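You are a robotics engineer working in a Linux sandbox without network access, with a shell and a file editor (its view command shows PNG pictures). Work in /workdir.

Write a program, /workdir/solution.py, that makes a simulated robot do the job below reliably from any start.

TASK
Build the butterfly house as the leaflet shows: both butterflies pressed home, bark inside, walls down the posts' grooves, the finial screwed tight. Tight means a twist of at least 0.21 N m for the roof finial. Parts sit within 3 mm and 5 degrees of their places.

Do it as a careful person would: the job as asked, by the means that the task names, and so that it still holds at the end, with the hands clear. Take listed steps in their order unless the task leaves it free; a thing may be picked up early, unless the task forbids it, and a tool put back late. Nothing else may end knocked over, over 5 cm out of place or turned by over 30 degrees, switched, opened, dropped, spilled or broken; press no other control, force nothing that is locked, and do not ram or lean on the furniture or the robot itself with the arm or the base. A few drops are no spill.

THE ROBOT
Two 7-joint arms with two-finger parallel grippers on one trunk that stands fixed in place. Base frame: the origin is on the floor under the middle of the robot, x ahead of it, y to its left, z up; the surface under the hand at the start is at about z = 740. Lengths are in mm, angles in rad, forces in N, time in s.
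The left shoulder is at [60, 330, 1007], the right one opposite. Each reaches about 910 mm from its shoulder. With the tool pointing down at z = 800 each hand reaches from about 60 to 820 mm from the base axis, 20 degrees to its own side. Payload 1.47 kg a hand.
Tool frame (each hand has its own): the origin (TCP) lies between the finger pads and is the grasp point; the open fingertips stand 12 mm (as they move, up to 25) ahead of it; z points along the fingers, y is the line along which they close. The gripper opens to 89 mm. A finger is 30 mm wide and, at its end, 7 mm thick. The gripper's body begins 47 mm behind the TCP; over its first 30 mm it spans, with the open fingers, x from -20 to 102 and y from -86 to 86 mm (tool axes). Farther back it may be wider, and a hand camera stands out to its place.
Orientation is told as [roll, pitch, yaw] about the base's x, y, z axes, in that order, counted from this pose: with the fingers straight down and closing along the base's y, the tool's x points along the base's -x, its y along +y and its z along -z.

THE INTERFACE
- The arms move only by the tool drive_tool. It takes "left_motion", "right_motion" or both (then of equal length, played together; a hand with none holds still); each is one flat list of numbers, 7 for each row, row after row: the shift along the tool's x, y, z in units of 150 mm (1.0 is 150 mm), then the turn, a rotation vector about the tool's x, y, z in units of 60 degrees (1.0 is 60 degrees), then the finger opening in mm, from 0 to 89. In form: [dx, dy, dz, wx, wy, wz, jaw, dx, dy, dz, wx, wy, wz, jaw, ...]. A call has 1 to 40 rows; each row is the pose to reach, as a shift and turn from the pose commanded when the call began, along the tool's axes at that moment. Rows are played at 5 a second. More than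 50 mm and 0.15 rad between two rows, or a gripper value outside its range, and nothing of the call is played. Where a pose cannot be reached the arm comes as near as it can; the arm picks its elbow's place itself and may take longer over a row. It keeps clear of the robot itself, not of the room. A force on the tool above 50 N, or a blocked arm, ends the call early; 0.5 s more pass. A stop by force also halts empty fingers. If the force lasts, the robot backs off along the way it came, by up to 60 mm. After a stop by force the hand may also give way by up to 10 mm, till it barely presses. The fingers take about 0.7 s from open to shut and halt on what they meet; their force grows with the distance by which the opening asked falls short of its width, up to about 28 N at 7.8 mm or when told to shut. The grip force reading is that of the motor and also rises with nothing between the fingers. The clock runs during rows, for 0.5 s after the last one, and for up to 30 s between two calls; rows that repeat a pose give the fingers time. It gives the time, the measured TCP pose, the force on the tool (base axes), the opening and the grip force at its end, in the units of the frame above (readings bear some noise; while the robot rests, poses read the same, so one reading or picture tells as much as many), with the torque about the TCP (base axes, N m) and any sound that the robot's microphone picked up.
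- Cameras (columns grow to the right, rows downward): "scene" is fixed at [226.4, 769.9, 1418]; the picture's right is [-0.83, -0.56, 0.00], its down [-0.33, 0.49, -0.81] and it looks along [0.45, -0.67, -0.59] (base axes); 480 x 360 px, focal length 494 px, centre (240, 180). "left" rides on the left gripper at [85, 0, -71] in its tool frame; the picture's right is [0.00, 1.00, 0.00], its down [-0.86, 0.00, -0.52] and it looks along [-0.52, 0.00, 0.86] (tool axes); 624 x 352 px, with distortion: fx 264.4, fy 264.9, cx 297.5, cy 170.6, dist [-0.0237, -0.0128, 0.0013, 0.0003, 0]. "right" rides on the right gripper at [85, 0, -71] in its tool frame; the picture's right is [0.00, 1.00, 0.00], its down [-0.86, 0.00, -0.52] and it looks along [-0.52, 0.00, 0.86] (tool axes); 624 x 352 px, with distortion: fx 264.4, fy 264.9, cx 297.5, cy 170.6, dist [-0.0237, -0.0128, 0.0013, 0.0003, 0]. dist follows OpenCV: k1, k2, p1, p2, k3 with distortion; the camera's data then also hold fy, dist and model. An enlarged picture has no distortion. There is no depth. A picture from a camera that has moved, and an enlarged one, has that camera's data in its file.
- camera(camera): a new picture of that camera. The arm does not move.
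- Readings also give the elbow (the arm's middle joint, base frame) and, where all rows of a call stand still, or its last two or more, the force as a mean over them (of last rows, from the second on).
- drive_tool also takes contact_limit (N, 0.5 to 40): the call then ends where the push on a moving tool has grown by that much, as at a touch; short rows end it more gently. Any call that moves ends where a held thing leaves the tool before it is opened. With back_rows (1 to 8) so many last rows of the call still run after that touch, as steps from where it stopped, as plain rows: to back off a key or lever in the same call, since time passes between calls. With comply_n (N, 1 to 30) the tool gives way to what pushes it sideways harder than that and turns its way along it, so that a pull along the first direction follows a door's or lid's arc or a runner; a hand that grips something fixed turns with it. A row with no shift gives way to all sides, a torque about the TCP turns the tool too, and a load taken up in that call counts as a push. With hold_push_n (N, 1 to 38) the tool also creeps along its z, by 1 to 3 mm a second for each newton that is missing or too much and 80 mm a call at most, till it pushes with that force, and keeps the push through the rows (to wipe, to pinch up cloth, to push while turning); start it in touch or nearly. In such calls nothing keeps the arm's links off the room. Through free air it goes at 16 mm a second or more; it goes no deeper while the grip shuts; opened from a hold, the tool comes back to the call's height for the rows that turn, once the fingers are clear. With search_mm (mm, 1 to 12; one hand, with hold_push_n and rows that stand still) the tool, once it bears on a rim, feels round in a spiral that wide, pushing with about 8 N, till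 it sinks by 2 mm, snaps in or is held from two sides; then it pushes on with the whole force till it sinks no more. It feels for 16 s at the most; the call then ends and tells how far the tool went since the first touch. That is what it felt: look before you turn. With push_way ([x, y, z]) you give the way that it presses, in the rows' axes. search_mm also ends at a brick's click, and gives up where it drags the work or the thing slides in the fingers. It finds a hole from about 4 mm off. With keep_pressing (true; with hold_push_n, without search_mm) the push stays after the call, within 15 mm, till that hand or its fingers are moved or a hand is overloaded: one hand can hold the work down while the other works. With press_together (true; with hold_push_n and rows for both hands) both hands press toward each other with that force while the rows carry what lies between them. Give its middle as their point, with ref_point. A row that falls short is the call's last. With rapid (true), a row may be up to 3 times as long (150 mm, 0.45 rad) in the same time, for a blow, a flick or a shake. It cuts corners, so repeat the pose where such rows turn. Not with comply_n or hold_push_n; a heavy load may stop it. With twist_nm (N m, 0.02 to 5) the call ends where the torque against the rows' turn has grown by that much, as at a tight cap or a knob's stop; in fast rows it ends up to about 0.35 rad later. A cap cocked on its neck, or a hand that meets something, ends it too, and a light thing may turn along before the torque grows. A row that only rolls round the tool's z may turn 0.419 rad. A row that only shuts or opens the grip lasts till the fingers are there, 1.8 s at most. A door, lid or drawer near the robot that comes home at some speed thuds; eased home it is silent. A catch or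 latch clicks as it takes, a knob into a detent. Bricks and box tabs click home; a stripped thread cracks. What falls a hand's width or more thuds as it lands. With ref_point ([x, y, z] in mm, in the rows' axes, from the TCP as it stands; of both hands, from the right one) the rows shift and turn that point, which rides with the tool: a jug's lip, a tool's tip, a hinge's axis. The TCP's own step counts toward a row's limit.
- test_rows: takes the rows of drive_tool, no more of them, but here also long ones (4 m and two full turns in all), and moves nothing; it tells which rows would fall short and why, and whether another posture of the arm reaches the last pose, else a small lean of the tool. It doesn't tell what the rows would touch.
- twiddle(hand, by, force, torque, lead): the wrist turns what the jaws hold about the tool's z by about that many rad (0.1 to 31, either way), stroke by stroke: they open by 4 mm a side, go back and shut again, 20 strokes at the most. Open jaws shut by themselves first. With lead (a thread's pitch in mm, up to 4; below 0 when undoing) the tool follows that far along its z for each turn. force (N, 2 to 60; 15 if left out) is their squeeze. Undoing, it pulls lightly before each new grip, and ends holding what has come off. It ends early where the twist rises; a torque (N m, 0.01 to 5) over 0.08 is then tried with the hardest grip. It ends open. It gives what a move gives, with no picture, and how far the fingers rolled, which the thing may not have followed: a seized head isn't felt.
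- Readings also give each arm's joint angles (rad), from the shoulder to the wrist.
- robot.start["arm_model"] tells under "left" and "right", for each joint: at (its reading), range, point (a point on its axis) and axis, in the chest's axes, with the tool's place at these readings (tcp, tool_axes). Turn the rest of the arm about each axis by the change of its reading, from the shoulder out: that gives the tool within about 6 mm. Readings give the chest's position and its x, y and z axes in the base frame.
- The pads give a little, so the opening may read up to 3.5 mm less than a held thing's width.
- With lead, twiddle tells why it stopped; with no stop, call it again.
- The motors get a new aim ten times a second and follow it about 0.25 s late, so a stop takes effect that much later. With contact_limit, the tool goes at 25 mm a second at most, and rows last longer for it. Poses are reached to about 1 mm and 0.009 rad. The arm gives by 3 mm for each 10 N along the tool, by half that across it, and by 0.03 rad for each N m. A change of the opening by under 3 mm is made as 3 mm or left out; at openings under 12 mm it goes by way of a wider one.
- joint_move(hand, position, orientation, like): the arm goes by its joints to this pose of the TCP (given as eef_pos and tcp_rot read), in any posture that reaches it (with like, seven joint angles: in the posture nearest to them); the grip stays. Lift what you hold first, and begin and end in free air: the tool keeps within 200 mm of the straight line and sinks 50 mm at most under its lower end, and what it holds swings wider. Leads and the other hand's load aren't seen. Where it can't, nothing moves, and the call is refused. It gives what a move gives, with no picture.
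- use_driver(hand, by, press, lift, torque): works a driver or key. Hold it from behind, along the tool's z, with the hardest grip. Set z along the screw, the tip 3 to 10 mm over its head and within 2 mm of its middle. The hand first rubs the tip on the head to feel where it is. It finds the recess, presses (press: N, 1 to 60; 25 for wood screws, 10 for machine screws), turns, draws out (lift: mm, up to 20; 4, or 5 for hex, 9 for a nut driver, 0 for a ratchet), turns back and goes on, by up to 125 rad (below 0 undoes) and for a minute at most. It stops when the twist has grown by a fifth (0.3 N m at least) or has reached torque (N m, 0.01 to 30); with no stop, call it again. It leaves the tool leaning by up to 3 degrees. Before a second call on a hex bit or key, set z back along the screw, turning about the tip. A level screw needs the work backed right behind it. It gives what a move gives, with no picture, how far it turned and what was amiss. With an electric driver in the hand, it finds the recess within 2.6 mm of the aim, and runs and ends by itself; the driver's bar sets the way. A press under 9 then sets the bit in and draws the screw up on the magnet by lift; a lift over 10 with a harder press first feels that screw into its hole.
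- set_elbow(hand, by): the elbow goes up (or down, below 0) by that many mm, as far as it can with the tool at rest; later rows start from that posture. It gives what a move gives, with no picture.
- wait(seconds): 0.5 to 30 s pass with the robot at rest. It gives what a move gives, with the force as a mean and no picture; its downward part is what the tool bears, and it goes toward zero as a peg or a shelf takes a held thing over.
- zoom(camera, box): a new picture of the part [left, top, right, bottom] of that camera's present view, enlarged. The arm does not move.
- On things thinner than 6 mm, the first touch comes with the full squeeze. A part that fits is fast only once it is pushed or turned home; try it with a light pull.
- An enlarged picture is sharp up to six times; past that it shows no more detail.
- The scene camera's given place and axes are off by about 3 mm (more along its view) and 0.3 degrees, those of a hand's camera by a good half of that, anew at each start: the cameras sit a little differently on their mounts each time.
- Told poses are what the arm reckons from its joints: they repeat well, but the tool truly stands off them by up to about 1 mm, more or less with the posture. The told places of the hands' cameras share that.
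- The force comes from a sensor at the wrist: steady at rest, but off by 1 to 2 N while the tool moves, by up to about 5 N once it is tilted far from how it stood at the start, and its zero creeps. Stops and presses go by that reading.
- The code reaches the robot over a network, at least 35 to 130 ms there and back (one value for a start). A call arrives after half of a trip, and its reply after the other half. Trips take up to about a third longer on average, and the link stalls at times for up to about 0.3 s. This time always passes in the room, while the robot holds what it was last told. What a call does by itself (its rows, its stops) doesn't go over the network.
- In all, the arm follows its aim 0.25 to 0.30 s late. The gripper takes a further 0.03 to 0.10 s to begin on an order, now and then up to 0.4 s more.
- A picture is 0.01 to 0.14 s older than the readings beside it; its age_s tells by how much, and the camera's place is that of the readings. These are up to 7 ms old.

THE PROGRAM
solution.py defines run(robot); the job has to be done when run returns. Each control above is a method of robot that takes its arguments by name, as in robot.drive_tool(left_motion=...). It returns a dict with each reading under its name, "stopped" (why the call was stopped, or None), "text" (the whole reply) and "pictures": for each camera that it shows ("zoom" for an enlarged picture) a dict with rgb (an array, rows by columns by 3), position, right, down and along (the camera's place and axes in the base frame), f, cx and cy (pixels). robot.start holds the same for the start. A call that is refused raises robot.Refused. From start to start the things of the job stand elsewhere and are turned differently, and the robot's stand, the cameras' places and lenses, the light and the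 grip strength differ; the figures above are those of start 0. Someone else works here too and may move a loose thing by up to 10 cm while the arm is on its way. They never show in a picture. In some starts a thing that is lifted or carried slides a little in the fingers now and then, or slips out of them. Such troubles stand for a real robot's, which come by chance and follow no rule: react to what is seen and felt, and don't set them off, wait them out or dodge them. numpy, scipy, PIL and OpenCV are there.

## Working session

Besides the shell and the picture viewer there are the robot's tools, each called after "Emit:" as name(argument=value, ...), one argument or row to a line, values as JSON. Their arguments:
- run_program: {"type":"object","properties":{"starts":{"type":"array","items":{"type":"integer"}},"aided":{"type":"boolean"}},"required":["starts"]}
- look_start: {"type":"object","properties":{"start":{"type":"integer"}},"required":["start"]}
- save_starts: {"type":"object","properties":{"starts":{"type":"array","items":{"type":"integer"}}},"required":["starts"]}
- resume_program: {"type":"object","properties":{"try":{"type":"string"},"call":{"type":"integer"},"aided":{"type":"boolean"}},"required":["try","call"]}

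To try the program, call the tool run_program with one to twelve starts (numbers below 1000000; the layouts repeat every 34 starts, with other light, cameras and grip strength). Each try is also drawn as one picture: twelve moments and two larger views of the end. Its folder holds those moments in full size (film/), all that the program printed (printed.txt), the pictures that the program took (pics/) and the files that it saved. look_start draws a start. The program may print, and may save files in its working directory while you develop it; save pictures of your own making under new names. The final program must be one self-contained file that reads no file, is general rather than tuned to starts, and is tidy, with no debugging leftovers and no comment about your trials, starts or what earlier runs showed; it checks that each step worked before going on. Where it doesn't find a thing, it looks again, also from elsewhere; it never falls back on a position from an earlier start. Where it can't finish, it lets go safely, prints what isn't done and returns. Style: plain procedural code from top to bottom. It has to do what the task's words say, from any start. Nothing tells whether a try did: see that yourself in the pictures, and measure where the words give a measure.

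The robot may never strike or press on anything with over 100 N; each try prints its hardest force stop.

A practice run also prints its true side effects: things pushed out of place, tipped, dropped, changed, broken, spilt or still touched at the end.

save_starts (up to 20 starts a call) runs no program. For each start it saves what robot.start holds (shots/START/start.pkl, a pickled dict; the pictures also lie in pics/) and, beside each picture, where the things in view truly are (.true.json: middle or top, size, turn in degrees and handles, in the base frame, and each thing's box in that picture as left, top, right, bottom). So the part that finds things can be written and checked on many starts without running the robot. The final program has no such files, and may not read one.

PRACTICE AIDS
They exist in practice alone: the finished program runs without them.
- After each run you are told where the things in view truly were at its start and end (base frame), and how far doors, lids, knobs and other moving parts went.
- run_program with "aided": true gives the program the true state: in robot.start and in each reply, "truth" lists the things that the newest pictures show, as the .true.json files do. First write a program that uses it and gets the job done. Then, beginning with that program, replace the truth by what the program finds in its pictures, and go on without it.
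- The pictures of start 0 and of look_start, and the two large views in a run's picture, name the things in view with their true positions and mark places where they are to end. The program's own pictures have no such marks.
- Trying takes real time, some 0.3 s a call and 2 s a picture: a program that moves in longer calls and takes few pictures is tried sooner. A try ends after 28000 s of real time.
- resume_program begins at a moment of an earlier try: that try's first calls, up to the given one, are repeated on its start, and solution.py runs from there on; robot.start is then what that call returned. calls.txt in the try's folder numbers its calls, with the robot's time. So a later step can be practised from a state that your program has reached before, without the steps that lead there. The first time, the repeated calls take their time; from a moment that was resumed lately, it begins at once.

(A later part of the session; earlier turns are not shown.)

```bash
cd /workdir && cat src/f_plan.py
```

```text
# ---------------------------------------------------------------- choosing grasps and places to change grip

# A handle: its centre, the axis along which the jaws close, the width there, and pairs of the tool's lean about that
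# axis and how far the fingertips go past the centre. The shallow ones are for a part that lies flat.
HANDLES = {
    "floor": [((0, 0, 218), rot(Z * a * DEG) @ X, 6, ((0, 18), (20, 16), (-20, 16))) for a in (60, 90, 120)],
    "post": [((0, 0, z), axis, 20, [(side * lean, depth) for lean, depth in leans for side in (-1, 1) if lean or side > 0])
             for axis in (X, Y) for z, leans in ((137, ((0, 16), (22, 14), (45, 12))),
                                                 (128, ((45, -2), (65, 2), (90, 7.5))), (60, ((90, 7.5),)))],
    **dict.fromkeys(WALLS, [((0, 0, 129), X, 80, ((0, 9), (10, 8), (20, 7), (30, 6), (40, 5), (60, 5))),
                            ((0, 0, 129), X, 80, ((90, 1.5), (70, -3))), ((0, 0, 50), X, 80, ((90, 1.5), (90, 10)))]),
    "bark": [((0, 0, 101), X, 40, ((0, 14), (20, 13), (35, 12), (50, 10), (70, 10), (90, 3), (65, -2.7), (45, -8.7))),
             ((10, 0, 104), Y, 10, ((35, 10), (50, 10), (70, 10))), ((0, 0, 35), X, 40, ((90, 3), (90, 10)))],
    "roof": [((0, 0, 60), X, 32, ((0, 11), (20, 6), (35, 2)))],
    "cup": [((0, 0, 22), X, 30, ((0, 7), (20, 2), (45, 2), (70, 4), (90, 10), (110, 4), (135, 2))),
            ((0, 0, 10), X, 30, ((135, 6), (180, 12)))],
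    "finial": [((0, 0, 11), X, 28.6, ((0, 8), (70, 7), (90, 8), (110, 7), (130, 3))),
               ((0, 0, 15), X, 28.6, ((30, 5), (45, 2), (60, 4)))],
    **dict.fromkeys(BUTTERFLIES, [((0, 4, 54), X, 47.5, [(lean, 8) for lean in range(-100, 81, 20)]),
                                  ((0, 0, 33), X, 14, ((-90, 6), (90, 6), (-110, 5))), ((0, 0, 10), X, 13.4, ((-100, 4), (100, 4))),
                                  ((0, 1, 52), Y, 33.5, ((0, 12), (-20, 12), (20, 12), (-80, 6), (80, 6)))]),
}
TOPS = {**dict.fromkeys(BUTTERFLIES, 57.5), **dict.fromkeys(WALLS, 149)}
BACK_OFF = 60
RISE = 35
OVER_ROD = 135
# Where the hands may meet, and how far they lean forward there.
MEETINGS = (((600, 0, 1090), 0), ((620, 0, 1090), 30), ((540, -100, 1070), 15), ((540, 100, 1070), 15), ((600, 0, 1140), 55))
ANYWHERE = dict(pose=pose((570, 0, TABLE)), place=dict(sunk=0), cost=50)


def odd_handles(kind):
    """Further handles, by which a part can be picked up however it has fallen."""
    if kind in BUTTERFLIES:
        leans = [(75, 2.5), (90, 2.5), (90, 5), (105, 2.5), (105, 5), (120, 2), (145, 8), (165, 8)]
        return [(13 * Z, rot(Z * a * DEG) @ X, 13.4, leans) for a in range(0, 360, 15)]
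    (half_x, half_y, length), handles = SHAPES[kind]["corners"].max(0), []
    for axis, width, half in ((X, 2 * half_x, half_y), (Y, 2 * half_y, half_x)) if kind in LONG else ():
        inset = min(half, 10)
        for z, side in itertools.product(np.linspace(24, length - 18, 6), (1, -1) if kind == "post" else (1,)):
            leans = [(side * lean, (inset - 1.5 - 13 * abs(np.cos(lean * DEG))) / np.sin(lean * DEG)) for lean in (70, 90, 110)]
            leans += [(side * lean, 9) for lean in (50, 70, 90, 110, 130)]
            handles.append((z * Z - side * (half - inset) * np.cross(Z, axis), axis, width, leans))
        for z, ahead in ((length - 12, 0), (22, 180)):
            handles.append((z * Z, axis, width, [(ahead + lean, 6) for lean in (-30, 0, 30)]))
    return handles


@functools.cache
def grasps(kind, odd=False, slack=14):
    """The ways to hold a part: the tool's pose in the part's frame, the openings, and how awkward that is."""
    found = []
    for centre, axis, width, leans in odd_handles(kind) if odd else HANDLES[kind]:
        for (lean, depth), side in itertools.product(leans, (1, -1)):
            if lean == 0 and side < 0 and kind in SYMMETRY:
                continue
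            z = rot(axis * lean * DEG) @ -Z
            H = pose(centre + z * (depth - tip_reach(width)), np.c_[np.cross(side * axis, z), side * axis, z])
            foot = at(inv(H @ CAMERA), (0, 0, 0))
            hidden_foot = abs(foot[1]) > 0.6 * foot[2] or unit(at(H, CAMERA[:3, 3]))[2] > np.cos(12 * DEG)
            awkward = 6 - depth / 4 + norm(centre - SHAPES[kind]["middle"]) / 50 if odd \
                else abs(lean) / 25 + 1.5 * hidden_foot + max(0, -depth) / 4
            found.append(dict(tool=H, width=width, open=min(89, round(width) + slack), lean=abs(lean), odd=odd,
                              number=(odd, len(found)), cost=awkward + 14 - slack))
    return found


def held_grasp(thing):
    return dict(thing["grasp"], tool=inv(thing["grip"]))


def spot(kind, T, base, sunk, drops=(0,)):
    """A place for a part: its alike poses, what it sits in and how deep. Drops are heights to let it slide from."""
    turns = np.arange(0, 360, 360 / SYMMETRY.get(kind, 1))
    if len(turns) > 4 and abs(T[2, 2]) < 0.8:
        turns = np.add.outer((0, 180), (0, -12, 12, -24, 24)).ravel() - np.arctan2(T[2, 0], T[2, 1]) / DEG
    poses = [T @ yawed(turn) for turn in turns]
    if kind in ("bark", "back wall") and T[2, 2] < 0.8:
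        poses += [upended(kind, U) for U in poses]
    return dict(poses=poses, base=base, sunk=sunk, drops=drops, cost=0)


def origin(base):
    return base["pose"] if base else np.eye(4)


def present_pose(thing):
    return at_rest(thing)[0] if thing["kind"] in LONG and not (thing["base"] or thing["held"]) else thing["pose"]


def present_spot(thing):
    deep = thing["base"] is not None and thing["base"]["kind"] == "floor" and thing["kind"] in ("roof", "finial")
    return spot(thing["kind"], present_pose(thing), thing["base"], TABLE + 244 - thing["pose"][2, 3] if deep else 10)


def tool_path(grasp, T, rise):
    """The tool's poses at a part, backed off from it and raised with it."""
    U = T @ grasp["tool"]
    return [U, U @ pose((0, 0, -BACK_OFF)), shifted(U, rise * Z)]


def room_for(grasp, path, others):
    """The least room that the gripper has along such a path."""
    there, back, raised = path
    opened = np.array([shifted(there, k * (back - there)[:3, 3]) for k in (0, 0.3, 0.6, 1)])
    shut = np.array([shifted(there, k * (raised - there)[:3, 3]) for k in (0, 0.15, 0.5, 1)])
    room = clearance(placed(opened[0], gripper_balls(grasp["open"])), others, 6.0)
    if room > -3:
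        room = min(clearance(placed(poses, gripper_balls(gap)), others, 6.0).min()
                   for poses, gap in ((opened, grasp["open"]), (shut, round(grasp["width"]))))
    return room


def foot_of(kind, T):
    corners = SHAPES[kind]["corners"]
    return at(T, corners[corners[:, 2] < 15])


def way_at(thing, place, hand, grasp):
    """The best way for a hand to take or leave a part at a place with a grasp, or None."""
    others, ways = obstacles(thing, *members(thing)) + place.get("arm", []), []
    for T in place["poses"]:
        if (T @ grasp["tool"])[2, 2] > 0.2:
            continue
        for drop in place["drops"]:
            path = tool_path(grasp, shifted(T, drop * Z), place["sunk"] + RISE - drop)
            if not within_reach(hand, path):
                break
            room = room_for(grasp, path, others)
            if room > 0:
                arm = reach(hand, path, others)
                if arm:
                    mouth = foot_of(thing["kind"], shifted(T, (place["sunk"] + 10) * Z))[::3]
                    unseen = hidden(mouth, at(path[2], CAMERA[:3, 3]), blockers(thing)).mean() if place["base"] else 0
                    failures = sum(0.6 + 1.5 * (number == grasp["number"]) for used, number in thing["failed"] if used == hand)
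                    ways.append(dict(hand=hand, grasp=grasp, pose=T, seat=inv(origin(place["base"])) @ T, drop=drop,
                                     postures=arm[0], place=place,
                                     cost=arm[1] + grasp["cost"] / 2 + place["cost"] + 2 / (room + 1) + drop / 20
                                     + 2 * unseen + failures))
                break
    return cheapest(ways)


def cost(chain):
    """What a chain of ways to take and to leave a part costs, with the turns of the wrist between them."""
    return sum(way["cost"] for way in chain) + sum(abs(pick["postures"][2, 6] - drop["postures"][2, 6]) / 3
                                                   for pick, drop in zip(chain[::2], chain[1::2])
                                                   if "postures" in pick and "postures" in drop)


def cheapest(ways):
    return min(filter(None, ways), key=lambda way: way["cost"], default=None)


def is_free(thing, T, base):
    """Whether a part has room at this pose in a base."""
    others = [t for t in obstacles(thing, base) if t["base"] is not base]
    return clearance(placed(T, part_balls(thing["kind"])), others, 1.0, -np.inf) > 0 \
        and all(norm((t["pose"] - T)[:3, 3]) > 8 for t in members(base) if t is not thing)


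def table_spots(thing, rest, others, count):
    """The roomiest spots on the table for a part that rests in this way."""
    grid = np.array(list(itertools.product(range(470, 760, 25), range(-450, 451, 25), [TABLE])))
    balls = placed(np.array([shifted(rest, point) for point in grid]), part_balls(thing["kind"])[::3])
    room = clearance(balls, others, 75.0, -np.inf)
    merit = room - np.abs(grid[:, 1]) / 20 - np.abs(grid[:, 0] - 560) / 10
    merit[(room < 15) | (balls[..., 0].min(1) < 425)] = -np.inf
    for rank in range(count):
        if np.isfinite(merit.max()):
            best = grid[merit.argmax()]
            merit[norm(grid - best) < 105] = -np.inf
            yield dict(spot(thing["kind"], shifted(rest, best), None, 0), cost=rank / 12)


def standing_places(thing, *reserved):
    """Free seats in the racks and free spots on the table where a part can be stood and taken anew."""
    kind, places = thing["kind"], []
    yaws = range(0, 360, {"post": 90, **dict.fromkeys(BUTTERFLIES, 45)}.get(kind, 360))
    for rack in things_of(*SEATS):
        for kinds, seat in SEATS[rack["kind"]] if rack["pose"] is not None else ():
            if kind in kinds and is_free(thing, rack["pose"] @ seat, rack):
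                places += [spot(kind, rack["pose"] @ seat @ yawed(yaw), rack, 20 - seat[2, 3]) for yaw in yaws]
    if kind in ("cup", "finial", "roof"):
        places += table_spots(thing, np.eye(4), obstacles(thing) + list(reserved), 14)
    return places


def lying_places(thing, *reserved):
    """Free spots on the table where a part can be laid and taken anew."""
    kind, others = thing["kind"], obstacles(thing) + list(reserved)
    rests = [resting(kind, *rest) for rest in RESTS.get(kind, ())[:2] if 0 < rest[0] < 180]
    return [place for rest in rests for yaw in range(0, 360, 45) for place in table_spots(thing, yawed(yaw) @ rest, others, 3)]


def hand_over_ways(thing, giver, taker):
    """The way for one hand to hold out a part and the way for the other to take it, or None. The hands meet in a V."""
    (hand, grasp), (other, second) = giver, taker
    A, B = grasp["tool"], second["tool"]
    if hand == other or not -0.85 < A[:3, 2] @ B[:3, 2] < 0.65 or any(
            clearance(placed(B, gripper_balls(gap, True)), [gripper_at(A, width)], 6.0, -np.inf) < 5
            for gap, width in ((second["open"], round(grasp["width"])), (round(second["width"]), grasp["open"]))):
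        return None
    down, across = unit(A[:3, 2] + B[:3, 2]), unit(A[:3, 2] - B[:3, 2]) * SIDE[other]
    level = pose(turn=np.array([np.cross(down, across), across, -down])) @ pose(-(A + B)[:3, 3] / 2)
    for place, lean in MEETINGS:
        T = pose(place, rot(-Y * lean * DEG)) @ level
        meeting = dict(spot(thing["kind"], T, None, -RISE), poses=[T], cost=1)
        if clearance(placed(T, part_balls(thing["kind"])), obstacles(thing), 50.0) > 35:
            offer = way_at(thing, meeting, hand, grasp)
            way = offer and way_at(thing, dict(meeting, arm=arm_at(hand, offer["postures"][0])[1:]), other, second)
            if way:
                return [offer, way]
    return None


def will_do(kind, grasp):
    """Whether a grasp serves for a part's last move: the finial is turned, a butterfly pressed."""
    if kind in BUTTERFLIES:
        return grasp["width"] == 33.5 and grasp["lean"] < 30
    return not grasp["odd"] and (kind != "finial" or grasp["tool"][2, 2] < -np.cos(4 * DEG))


def moves_to(thing, places):
    """All single moves that bring a part to one of these places."""
    picks = filter(None, (way_at(thing, present_spot(thing), hand, grasp) for hand in HANDS for grasp in grasps(thing["kind"])))
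    return [(pick, drop) for pick in picks for place in places
            for drop in [way_at(thing, place, pick["hand"], pick["grasp"])] if drop]


def can_carry(thing, pick, drop):
    """Whether a part and what sits in it have a free way from where they are taken to where they are left."""
    H = pick["grasp"]["tool"]
    groups = [gripper_balls(pick["grasp"]["open"], True)] + load_balls(thing, inv(H), -(pick["pose"] @ H)[2, :3])
    return find_way(pick["hand"], pick["postures"][2], drop["postures"][2], groups,
                    obstacles(thing, *members(thing)), sway_of(thing), 4) is not None


def route(thing, goal, effort):
    """The cheapest way to bring a part to its goal: a list of (way to take, way to leave).

    Effort 0 allows one move, 1 up to four, and 2 odd grasps as well. With 3 the part is just put down anywhere else."""
    kind = thing["kind"]
    holds = [(hand, grasp) for hand in HANDS for grasp in grasps(kind)]
    fresh = range(len(holds))
    if thing["held"]:
        holds.append((thing["held"], held_grasp(thing)))
    elif effort > 1 and not thing["base"]:
        holds += [(hand, grasp) for hand in HANDS for sort in ((True, 14), (False, 7), (True, 7)) for grasp in grasps(kind, *sort)]
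    places = [present_spot(thing), goal]

    @functools.cache
    def way(place, hold):
        if place == 0 and thing["held"]:
            return dict(cost=0) if hold == len(holds) - 1 else None
        return way_at(thing, places[place], *holds[hold])

    @functools.cache
    def numbers(means):
        first = len(places)
        places.extend(means(thing))
        return range(first, len(places))

    def extended(chains, wanted, means):
        longer = {}
        if means is hand_over_ways:
            for hold, before in itertools.product(wanted, sorted(chains, key=lambda hold: cost(chains[hold]))):
                if hold not in longer and (ways := hand_over_ways(thing, holds[before], holds[hold])):
                    longer[hold] = chains[before] + ways
            return longer
        for place in numbers(means):
            arrivals = [chain + [way(place, hold)] for hold, chain in chains.items() if way(place, hold)]
            for hold in wanted if arrivals else ():
                if way(place, hold):
                    chain = min(arrivals, key=cost) + [way(place, hold)]
                    longer[hold] = min(longer.get(hold, chain), chain, key=cost)
        return longer

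    last = [hold for hold, (hand, grasp) in enumerate(holds)
            if will_do(kind, grasp) and thing["failed"].count((hand, grasp["number"])) < 2 and way(1, hold)]
    chains = {hold: [way(0, hold)] for hold in range(len(holds)) if last and way(0, hold)}
    if effort == 3:
        return [(min(chains.values(), key=cost)[0], ANYWHERE)] if chains and not thing["base"] else []
    ends = {hold: chain for hold, chain in chains.items() if hold in last}
    all_means = [standing_places] + [hand_over_ways] * (kind in LONG + BUTTERFLIES) + [lying_places] * (kind in SMALL)
    unreached, last = [hold for hold in fresh if hold not in chains], [hold for hold in last if hold in fresh]
    for more in (2, 1, 0) if effort and last else ():
        chains = dict(sorted(chains.items(), key=lambda item: cost(item[1]))[:24])
        for means in all_means:
            ends = ends or extended(chains, last, means)
        if more and not ends:
            chains = {hold: chain for means in all_means[::-1] for hold, chain in extended(chains, unreached, means).items()}
            unreached = [hold for hold in unreached if hold not in chains]
    chain = min((chain + [way(1, hold)] for hold, chain in ends.items()), key=cost, default=[])
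    return list(zip(chain[::2], chain[1::2]))


def ways_to_press(thing, home):
    """The ways in which a hand can push on a part's top with its shut fingertips; upright if it can, else leaning."""
    above = max(0, (thing["pose"] - home)[2, 3])
    for leans in ((0,), (20, -20)):
        ways = []
        for lean, turn, hand in itertools.product(leans, range(0, 360, 30), HANDS):
            H = pose(TOPS[thing["kind"]] * Z, rot(X * lean * DEG) @ DOWN) @ pose((0, 6.6 * np.sign(lean), -tip_reach(0)))
            ways.append(way_at(thing, dict(spot(thing["kind"], home, None, above + 10), poses=[home @ yawed(turn)]), hand,
                               dict(tool=H, width=0, open=0, cost=0, number=None)))
        if any(ways):
            break
    return list(filter(None, ways))


def way_to_drag(thing):
    """How shut fingertips can drag a part, by its top, to where it has more room: the hand, its poses and its postures."""
    kind, T, others = thing["kind"], thing["pose"], obstacles(thing)
    skin, balls, middle = at(T, SHAPES[kind]["skin"]), placed(T, part_balls(kind)), at(T, SHAPES[kind]["middle"])
    shifts = np.array([length * rot(Z * heading * DEG) @ X for heading in range(0, 360, 15) for length in (45, 70, 100)])
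    rooms = clearance(balls + np.multiply.outer(np.linspace(0, 1, 7), np.c_[shifts, 0 * shifts[:, 0]])[:, :, None], others, 55.0, -np.inf)
    merit = rooms[-1] - norm(middle + shifts - (middle + shifts).clip((500, -350, 0), (680, 350, 2000))) / 3 - norm(shifts) / 10
    merit[(rooms.min(0) < np.minimum(rooms[0], 0) - 1.5) | (middle[0] + shifts[:, 0] < 445)] = -np.inf
    low_end = T[:3, 2] * SHAPES[kind]["size"] * (kind in LONG) * (-0.3 if T[2, 2] > 0 else 0.3)
    points = [np.r_[p[:2], skin[norm((skin - p)[:, :2]) < 14, 2].max()] for p in (middle, middle + low_end, middle - low_end)]
    for by, point in itertools.product(shifts[np.argsort(-merit)[:min(12, np.isfinite(merit).sum())]], points):
        ways = []
        for heading, lean, hand in itertools.product(range(0, 360, 30), (0, 25), HANDS):
            U = leaning(point, heading, lean, 180) @ pose((0, 0, -tip_reach(0)))
            path = [U, shifted(U, BACK_OFF * Z), shifted(U, by / 2), shifted(U, by), shifted(U, by + BACK_OFF * Z)]
            if within_reach(hand, path) and clearance(placed(np.array(path), gripper_balls(0, True)), others, 2.0, -np.inf).min() > 0:
                if arm := reach(hand, path, others):
                    ways.append(dict(hand=hand, pose=U, by=by, postures=arm[0], cost=arm[1] + lean / 10))
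        if ways:
            return cheapest(ways)
    return None


def way_to_right(thing, home):
    """How one fingertip of an open hand can draw the top of a leaning strip of bark back over its slot."""
    others, top = obstacles(thing), SHAPES["bark"]["corners"][:, 2].max()
    by, skin = at(home, top * Z) - at(thing["pose"], top * Z), dots(gripper_solids(89), 4)
    for tilts in ([np.eye(3)], [rot(rot(Z * heading * DEG) @ X * 9 * DEG) for heading in range(0, 360, 45)]):
        poses = np.array([pose(at(thing["pose"], (along, 0, top)), tilt @ (home @ yawed(yaw))[:3, :3] @ DOWN)
                          @ pose((0, side * 47.8, -tip_reach(89))) for tilt in tilts for yaw in range(0, 360, 15)
                          for along in (-24, -20, -15, 0, 15, 20, 24) for side in (-1, 1)])
        rooms = np.full(len(poses), 9.0)
        for share, height in itertools.product((0, 1), range(0, 100, 20)):
            balls = placed(poses[rooms > 1.5], np.c_[skin, 0 * skin[:, 0]]) + np.r_[share * by + height * Z, 0]
            rooms[rooms > 1.5] = np.minimum(rooms[rooms > 1.5], clearance(balls, others, 9.0, rod=0))
        ways = []
        for k, hand in itertools.product(np.argsort(-rooms)[:min(40, (rooms > 1.5).sum())], HANDS):
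            if arm := reach(hand, [poses[k], shifted(poses[k], OVER_ROD * Z), shifted(poses[k], by)], others):
                ways.append(dict(hand=hand, pose=poses[k], by=by, postures=arm[0], cost=arm[1] + 12 / rooms[k]))
        if ways:
            return cheapest(ways)
    return None


def goal_for(seat, floor):
    kind, T, sunk = seat
    return spot(kind, floor["pose"] @ T, floor, sunk, (33, 39, 46, 56) if kind in WALLS else (0,))
```

```bash
cd /workdir && cat src/g_hands.py
```

```text
# ---------------------------------------------------------------- taking and leaving a part

# Where a hand looks from at the rod, as the part that it holds will hide it; along the tool's axes.
PEEKS = {"roof": ((0, 140, 5), (0, -140, 5)), "finial": ((0, 0, -15),)}
ROD_END = list(itertools.product((-25, 25), (-25, 25), (205, 250)))
GIVE = 0.3


def refit_held(thing, views):
    """Fits the pose of a part in the fingers, in which it may have slid, swung or spun. Tells whether it is there."""
    U, known = tool(thing["held"]), blockers(thing)
    axes, pads = np.kron(np.eye(2), U[:3, :3]), at(U, (0, 0, 12))
    down = U[2, 1] * U[:3, 1] - Z
    best = None
    tries = [(1, 0, 0, 0)] + [(4, slide, 0, 0) for slide in (0, 9, 18)]
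    tries += [(4, 0, side * swung, 0) for swung in (15, 32, 48, 64, 80) for side in (1, -1)]
    tries += [(4, 0, 0, side * spun) for spun in range(7, 90, 7) for side in (1, -1) if thing["kind"] == "floor"]
    for wider, slide, swung, spun in tries:
        if best is None or best["match"] < (0.65 if swung or spun else 0.8 if slide else 0.9):
            errors = axes @ np.diag([1.5 * wider, 1, 1.5 * wider, 0.7 * DEG, 2 * wider * DEG, 1.5 * DEG])
            T = shifted(turned(U @ thing["grip"] @ yawed(spun), swung * DEG * U[:3, 1], pads), slide * down)
            fit = fit_edges(SHAPES[thing["kind"]], T, errors, views, known, pads, 2)
            best = fit if best is None or fit["match"] > best["match"] + 0.02 and fit["length"] > best["length"] / 2 else best
    if best["match"] > 0.45:
        thing["grip"] = inv(U) @ best["pose"]
    return best["match"] > 0.45


def trim(hand, goal, point):
    """Steers the tool until a point that it carries is where it would be with the tool at this pose."""
    for _ in range(3):
        steer(hand, goal, speed=25, contact_limit=6)
        rest()
        if norm((at(tool(hand), point) - at(goal, point))[:2]) < 0.5:
            break


def holds(hand, width):
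    return abs(float(reading(hand, "finger_gap")) - width) < 3.5


def check_grip(thing):
    thing["pose"] = tool(thing["held"]) @ thing["grip"]
    if not holds(thing["held"], thing["grasp"]["width"]):
        lose(thing)
        raise Trouble(f"the {thing['kind']} slipped out of the fingers")


def look_at_held(thing):
    """Notes anew how a part hangs in the fingers, from each hand that sees it."""
    check_grip(thing)
    hands = [hand for hand in HANDS if hand == thing["held"] or sees(hand, tool(thing["held"])[:3, 3])]
    return refit_held(thing, [zoom(hand, at(thing["pose"], SHAPES[thing["kind"]]["corners"]), 1.5) for hand in hands])


def check_base(base, views):
    """Notes anew the pose of what a part goes into; where these views do not show it, the other hand looks."""
    if not refit(base, views):
        check_ahead(views[0]["hand"], [base])


def look_closely(thing, hand):
    """Notes a part's pose anew, and that of what it sits in, from a hand that is near it."""
    kind, base = thing["kind"], thing["base"]
    views = close_views(hand, kind, thing["pose"])
    if base:
        refit(base, views[:1] + [zoom(hand, at(base["pose"], SHAPES[base["kind"]]["corners"][:8]), 1.1)])
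    elif not at_rest(thing)[1] and sees(OTHER[hand], thing["pose"][:3, 3]):
        views = close_views(OTHER[hand], kind, thing["pose"])[:1] + views
    if not refit(thing, views):
        lose(thing)
        raise Trouble(f"the {kind} is not where it was")
    return views


def note_failure(thing, hand, grasp):
    """Makes the next plans shun a grasp."""
    thing["failed"] += ((hand, grasp["number"]),)


def close_on(thing, way, T):
    """Moves the open fingers in round a part at this pose, and shuts them."""
    hand, grasp = way["hand"], way["grasp"]
    there, back, _ = tool_path(grasp, T, 0)
    steer(hand, back, speed=60)
    rest()
    if steer(hand, there, contact_limit=5) or apart(tool(hand), there)[0] < 2.5:
        set_gap(hand, 0)
    if NOW["gap"][hand] or not holds(hand, grasp["width"]):
        set_gap(hand, grasp["open"])
        glide(hand, back)
        note_failure(thing, hand, grasp)
        raise Trouble(f"the fingers did not get hold of the {thing['kind']}")
    thing.update(held=hand, grip=inv(tool(hand)) @ T, grasp=grasp, base=None)


def grip(thing, way, watched):
    """Looks at a part from close by and grips it. Tells whether it was still where the plan had it."""
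    hand, grasp, kind = way["hand"], way["grasp"], thing["kind"]
    park(OTHER[hand], (watched + thing["pose"][:3, 3]) / 2)
    set_gap(hand, grasp["open"])
    try:
        travel(hand, way["postures"][1])
    except Trouble:
        if not lost():
            note_failure(thing, hand, grasp)
        raise
    views = look_closely(thing, hand)
    rivals = twins(kind, thing["pose"]) if kind not in BIG else []
    if len(rivals) > 1:
        fits = [fit_edges(SHAPES[kind], T, doubt(1, 1, 1), views, blockers(thing), searches=1) for T in rivals]
        if best_fit(fits)["match"] > fits[0]["match"] + 0.02:
            seat_in(thing, thing["base"], best_fit(fits)["pose"])
            return False
    T = alike(kind, present_pose(thing), way["pose"])
    path = tool_path(grasp, T, way["place"]["sunk"] + RISE)
    distance, angle = apart(path[1], tool(hand))
    if distance > 15 or angle > 12 or room_for(grasp, path, obstacles(thing, *members(thing))) < -1.2:
        return False
    close_on(thing, way, T)
    return True


def take(thing, way, watched):
    """Grips a part and lifts it clear. Tells whether it was where the plan had it, and hangs as planned."""
    hand, may_swing = way["hand"], thing["kind"] in LONG and not thing["base"]
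    care = {} if at_rest(thing)[1] else dict(contact_limit=8)
    if not grip(thing, way, watched):
        return False
    glide(hand, shifted(NOW["aim"][hand], (way["place"]["sunk"] + RISE) * Z), speed=60, **care)
    check_grip(thing)
    planned = thing["grip"]
    if may_swing:
        higher = nudged(hand, reading(hand, "joint angles"), 80 * Z)
        if higher is not None:
            travel(hand, higher)
        look_at_held(thing)
    return apart(planned, thing["grip"])[1] < 8


def hand_over(thing, offer, way):
    """Passes a held part to the other hand."""
    giver, taker, kind = offer["hand"], way["hand"], thing["kind"]
    travel(giver, offer["postures"][0])
    check_grip(thing)
    set_gap(taker, way["grasp"]["open"])
    travel(taker, way["postures"][1])
    there = look_at_held(thing)
    T = alike(kind, tool(giver) @ thing["grip"], way["pose"])
    distance, angle = apart(T, way["pose"])
    if not there or distance > 30 or angle > 15:
        raise Trouble(f"the {kind} does not sit in the fingers as it should")
    close_on(thing, way, T)
    set_gap(giver, offer["grasp"]["open"])
    glide(giver, NOW["aim"][giver] @ pose((0, 0, -BACK_OFF)), speed=60)
    check_grip(thing)


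def watch(hand, points):
    """Takes a free hand to where its camera sees these points best, across the other camera's line of sight."""
    middle, known = points.mean(0), blockers(load(OTHER[hand])) + arm_blockers(OTHER[hand])
    across = unit(at(tool(OTHER[hand]), CAMERA[:3, 3]) - middle)

    def merit(T):
        eye = at(T, CAMERA[:3, 3])
        return (1 - hidden(points, eye, known).mean()) * min(1, 1.3 * norm(np.cross(unit(eye - middle), across)))

    stands = [facing((x, SIDE[hand] * y, 1120), middle) for x, y in ((420, 490), (640, 380), (330, 260), (680, 170), (500, 100))]
    now = merit(tool(hand)) * (unit(middle - tool(hand)[:3, 3]) @ (tool(hand) @ CAMERA)[:3, 2] > 0.92)
    for T in sorted(stands, key=merit, reverse=True):
        if now > 0.7 or merit(T) < now + 0.15:
            break
        if clearance(placed(T, riders(hand)), obstacles() + arm_things(OTHER[hand]), 60.0) > 50:
            with contextlib.suppress(Trouble):
                go_to(hand, T)
                break


def side_view(hand, base, points):
    """A view of a seat from the other hand, its camera's place set right by what the seat is in."""
    view = zoom(hand, points, 1.3)
    fit = fit_edges(model_of(base), base["pose"], doubt(2.5, 0.25, 0.25), [view], blockers(base, *members(base)), points.mean(0), 2)
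    if fit["match"] < 0.5 or fit["length"] < 200:
        return []
    from_base = view["from base"] @ fit["pose"] @ inv(base["pose"])
    return [dict(view, eye=inv(from_base)[:3, 3], **{"from base": from_base})]


def line_up(thing, way):
    """Brings a held part right over its seat, by sight. Returns the seat's pose."""
    hand, kind, base, sunk = way["hand"], thing["kind"], way["place"]["base"], way["place"]["sunk"]
    for _ in range(4):
        rest()
        check_grip(thing)
        now = tool(hand) @ thing["grip"]
        foot = foot_of(kind, now)
        joint = np.r_[foot, foot - (20 * Z if not base else (now - base["pose"] @ way["seat"])[2, 3] * Z - (sunk - 5) * Z)]
        views = [zoom(hand, np.r_[joint, at(now, SHAPES[kind]["corners"])], 1.15)]
        if base:
            if SHAPES[kind]["size"] > 100:
                views.append(zoom(hand, joint, 1.4))
            if kind not in PEEKS:
                check_base(base, views + [zoom(hand, at(base["pose"], SHAPES[base["kind"]]["corners"][:8]), 1.1)])
            watch(OTHER[hand], np.r_[foot, foot + 15 * Z, foot - 9 * Z])
            views += [dict(view, stand=views[0]["stand"]) for view in side_view(OTHER[hand], base, joint)]
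        if not refit_held(thing, views):
            raise Trouble(f"the {kind} does not sit in the fingers as it should")
        now = tool(hand) @ thing["grip"]
        T = alike(kind, origin(base) @ way["seat"], now)
        hover = shifted(T, (sunk + 10) * Z)
        distance, angle = apart(hover, now)
        path = tool_path(held_grasp(thing), shifted(T, way["drop"] * Z), sunk + RISE - way["drop"])
        if distance > RISE + 30 or angle > 25 or room_for(held_grasp(thing), path, obstacles()) < (-2.5 if base else -5):
            raise Trouble(f"the {kind} has to be brought to its place anew")
        if distance < 4 and angle < 2:
            return T
        steer(hand, hover @ inv(thing["grip"]), speed=25, contact_limit=6)
        if not base:
            return T
    raise Trouble(f"the {kind} could not be lined up")


def press(hand, force, rows=5):
    """Pushes straight down with a force."""
    play(hand, [NOW["aim"][hand]] * rows, hold_push_n=force, push_way=(-tool(hand)[2, :3]).tolist())


def push_felt(hand):
    rest()
    return reading(hand, "ft_force")[2]


def likeliest_offset(touches):
    """Where a seat most likely is, from where a part has met its rim: near the seat it sits lower, on its chamfer."""
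    grid = np.mgrid[-4:4.1:0.25, -4:4.1:0.25].reshape(2, -1).T
    misfit = (norm(grid) / 1.5) ** 2
    if len(touches):
        off = norm(grid[:, None] - touches[:, :2])
        misfit += (touches[:, 2] + (2.4 - off).clip(0)).var(1) * len(touches) / 0.09 + 8 * np.exp(-(off / 0.8) ** 2).sum(1)
    return grid[misfit.argmin()]


def lower(thing, way, T):
    """Lowers a held part into its seat; where it meets the rim, it tries again a little to the side."""
    hand, sunk, drop = way["hand"], way["place"]["sunk"], way["drop"]
    unloaded = push_felt(hand)

    def move(height, aside, **options):
        return steer(hand, shifted(T, (*aside, height)) @ inv(thing["grip"]), **options)

    def offset():
        return (tool(hand) @ thing["grip"] - T)[:3, 3]

    if not sunk:
        move(-6, (0, 0), speed=10, contact_limit=3)
    else:
        touches, rim = [], sunk
        inside = sunk - (2.5 if thing["kind"] == "finial" else 5)
        for _ in range(8):
            aside = likeliest_offset(np.array(touches))
            trim(hand, shifted(T, (*aside, rim + 3)) @ inv(thing["grip"]), thing["grip"][:3, 3])
            move(sunk - 7, aside, speed=6, contact_limit=3)
            check_grip(thing)
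            if offset()[2] > inside:
                press(hand, 6)
            if offset()[2] < inside:
                break
            touches.append(offset() - (0, 0, GIVE * (reading(hand, "ft_force")[2] - unloaded) / 3))
            rim = max(sunk, offset()[2])
            move(rim + 3, offset()[:2], speed=25)
        else:
            return False
        if thing["kind"] == "finial":
            return True
        if offset()[2] > drop + 12:
            move(drop + 6, offset()[:2], contact_limit=5)
        move(drop or -1.5, offset()[:2], speed=8, contact_limit=4)
        for _ in range(3):
            if offset()[2] > drop + 3:
                press(hand, 8)
    check_grip(thing)
    push = push_felt(hand) - unloaded
    if push > 4:
        glide(hand, shifted(NOW["aim"][hand], GIVE * (push - 2) * Z))
    return offset()[2] < drop + (40 if drop else 6)


def let_go(thing, base, T):
    """Opens the fingers, draws them back and looks where the part has come to rest."""
    hand, kind = thing["held"], thing["kind"]
    height = (tool(hand) @ thing["grip"] - T)[2, 3]
    set_gap(hand, thing["grasp"]["open"])
    seat_in(thing, base, T)
    glide(hand, NOW["aim"][hand] @ pose((0, 0, -BACK_OFF)), speed=80)
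    if kind in WALLS and base and base["kind"] == "floor":
        views = close_views(hand, kind, T)
        refit(base, views)
        fits = [fit_edges(SHAPES[kind], shifted(thing["pose"], k * height * Z), doubt(0.7, 0.3, 0.5, 5), views, blockers(thing),
                          searches=2) for k in (0, 0.5, 1)]
        fit = max(fits, key=lambda fit: fit["match"] + 0.05 * (fit is fits[0]))
        if fit["match"] < 0.4:
            lose(thing)
            raise Trouble(f"the {kind} is not in its grooves")
        seat_in(thing, base, fit["pose"])
    elif not is_fixed(thing):
        look_closely(thing, hand)


def carry(thing, way):
    """Carries a held part to a place and lowers it. Returns its pose there."""
    hand, kind, base, height = way["hand"], thing["kind"], way["place"]["base"], way["place"]["sunk"] + RISE
    hover = shifted(origin(base) @ way["seat"], height * Z) @ inv(thing["grip"])
    peeks = PEEKS.get(kind) if base else None
    arms = np.concatenate([follow(hand, way["postures"][2:], hover @ pose(peek)) for peek in peeks or [(0, 0, 0)]])
    if not np.isfinite(arms).any():
        raise Trouble(f"the {kind} cannot be brought there as it is held")
    travel(hand, arms[np.nan_to_num(strain(arms) + arms[:, 0] * 0, nan=np.inf, posinf=99).argmin()])
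    if peeks:
        check_base(base, [zoom(hand, at(base["pose"], corners), 1.2) for corners in (model_of(base)["corners"], ROD_END)])
        steer(hand, shifted(base["pose"] @ way["seat"], height * Z) @ inv(thing["grip"]), speed=80)
    T = line_up(thing, way)
    NOW["heard"] = ""
    if not lower(thing, way, T):
        steer(hand, shifted(T, height * Z) @ inv(thing["grip"]), speed=60)
        raise Trouble(f"the {kind} would not go in")
    return T


def put_down(thing):
    """Lowers a held part on to a free spot of the table, however it hangs, and lets go."""
    hand = thing["held"]
    look_at_held(thing)
    start, others = tool(hand), obstacles() + arm_things(OTHER[hand])
    others += [dict(t, pose=t["was"]) for t in lost() if t["was"] is not None]
    height = start[2, 3] - lowest(hand) + TABLE + RISE
    poses = np.array([pose((x, y, height), start[:3, :3]) for x in range(470, 760, 25) for y in range(-450, 451, 25)])
    balls = placed(poses, riders(hand)[::3])
    merit = clearance(balls, others, 70.0, -np.inf) - norm(poses[:, :3, 3] - start[:3, 3]) / 10 - 99 * (balls[..., 0].min(1) < 380)
    for T in poses[np.argsort(-merit)[:40:4]]:
        with contextlib.suppress(Trouble):
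            go_to(hand, T)
            break
    steer(hand, shifted(tool(hand), (TABLE - 25 - lowest(hand)) * Z), speed=15, contact_limit=4)
    set_gap(hand, thing["grasp"]["open"])
    thing["pose"] = tool(hand) @ thing["grip"]
    lose(thing)
    glide(hand, NOW["aim"][hand] @ pose((0, 0, -BACK_OFF)), speed=60)


def stroke(hand, T, by, height):
    """Sets a fingertip down on a part, draws it along under a light push and lifts it off."""
    steer(hand, shifted(T, height * Z), speed=60)
    rest()
    if steer(hand, shifted(T, 8 * Z), contact_limit=4):
        steer(hand, shifted(T, -6 * Z), speed=8, contact_limit=2)
        play(hand, [shifted(NOW["aim"][hand], by * k) for k in np.linspace(-0.2, 1, 20).clip(0)],
             hold_push_n=4, push_way=(-tool(hand)[2, :3]).tolist())
    steer(hand, shifted(tool(hand), (T[2, 3] + height - tool(hand)[2, 3]) * Z), speed=60)


def drag(thing, way):
    """Drags a part over the table with the shut fingertips."""
    hand = way["hand"]
    thing["drags"] += 1
    park(OTHER[hand], way["pose"][:3, 3])
    set_gap(hand, 0)
    travel(hand, way["postures"][1])
    before = thing["pose"]
    look_closely(thing, hand)
    if apart(before, thing["pose"])[0] < 8:
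        stroke(hand, way["pose"], way["by"], BACK_OFF)
        set_pose(thing, shifted(before, way["by"]))
        lose(thing)


def leans(thing, seat):
    """Looks down into the house at a strip of bark, which a jolt can leave leaning in its slot. Tells whether it does."""
    floor = thing["base"]
    stands = {hand: leaning(at(floor["pose"], 360 * Z), -30 * SIDE[hand], 28, 180) @ pose((-35, 0, -20)) for hand in HANDS}
    hand = min(HANDS, key=lambda hand: (not reach(hand, [stands[hand]], obstacles()), apart(tool(hand), floor["pose"])[0]))
    park(OTHER[hand], floor["pose"][:3, 3])
    if apart(tool(hand), stands[hand])[0] > 10:
        go_to(hand, stands[hand])
    views = [zoom(hand, at(floor["pose"], list(itertools.product((-half, half), (-half, half), (20, 170))))) for half in (65, 30)]
    check_base(floor, views)
    fits = [fit_edges(SHAPES["bark"], floor["pose"] @ seat @ turned(np.eye(4), lean * DEG * X, 6 * Z), doubt(0.6, 0.7, 0.7),
                      views, blockers(thing)) for lean in (0, 6, -6)]
    best = max(fits, key=lambda fit: fit["match"] + 0.06 * (fit is fits[0]))
    seat_in(thing, floor, best["pose"])
    return best is not fits[0] and best["match"] > 0.45


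def set_upright(thing, way):
    """Draws the top of a leaning strip of bark back over its slot."""
    hand, floor = way["hand"], thing["base"]
    touch = inv(floor["pose"]) @ way["pose"]
    thing["drags"] += 1
    park(OTHER[hand], floor["pose"][:3, 3])
    set_gap(hand, 89)
    travel(hand, way["postures"][1])
    check_base(floor, [zoom(hand, at(floor["pose"], corners), 1.2) for corners in (model_of(floor)["corners"], ROD_END)])
    stroke(hand, floor["pose"] @ touch, way["by"], OVER_ROD)


def push_home(thing, home, force):
    """Pushes on a part's top with the shut fingertips, until it snaps in or the force is reached.

    Returns how far the part then stands above its home."""
    way = min(ways_to_press(thing, home), default=None,
              key=lambda way: way["cost"] + norm(way["postures"][2] - reading(way["hand"], "joint angles")))
    if way is None:
        NOW.pop("site")
        raise Trouble(f"no hand can press on the {thing['kind']}")
    hand, floor, above = way["hand"], thing["base"], max(0, (thing["pose"] - home)[2, 3])
    seat = inv(floor["pose"]) @ way["pose"] @ way["grasp"]["tool"]
    park(OTHER[hand], home[:3, 3])
    set_gap(hand, 0)
    travel(hand, way["postures"][2])
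    check_base(floor, [zoom(hand, at(floor["pose"], SHAPES["floor"]["corners"][:8]), 1.1)])
    there = floor["pose"] @ seat
    steer(hand, shifted(there, (above + 12) * Z), contact_limit=5)
    unloaded, NOW["heard"] = push_felt(hand), ""
    steer(hand, shifted(there, -4 * Z), speed=12, contact_limit=3)
    for _ in range(24):
        snapped = "snap" in NOW["heard"]
        if push_felt(hand) - unloaded > force - 5:
            break
        glide(hand, shifted(NOW["aim"][hand], -2 * Z))
        if snapped:
            break
    above = (tool(hand) - there)[2, 3]
    steer(hand, shifted(there, (max(0, above) + BACK_OFF) * Z), speed=80)
    return above
```

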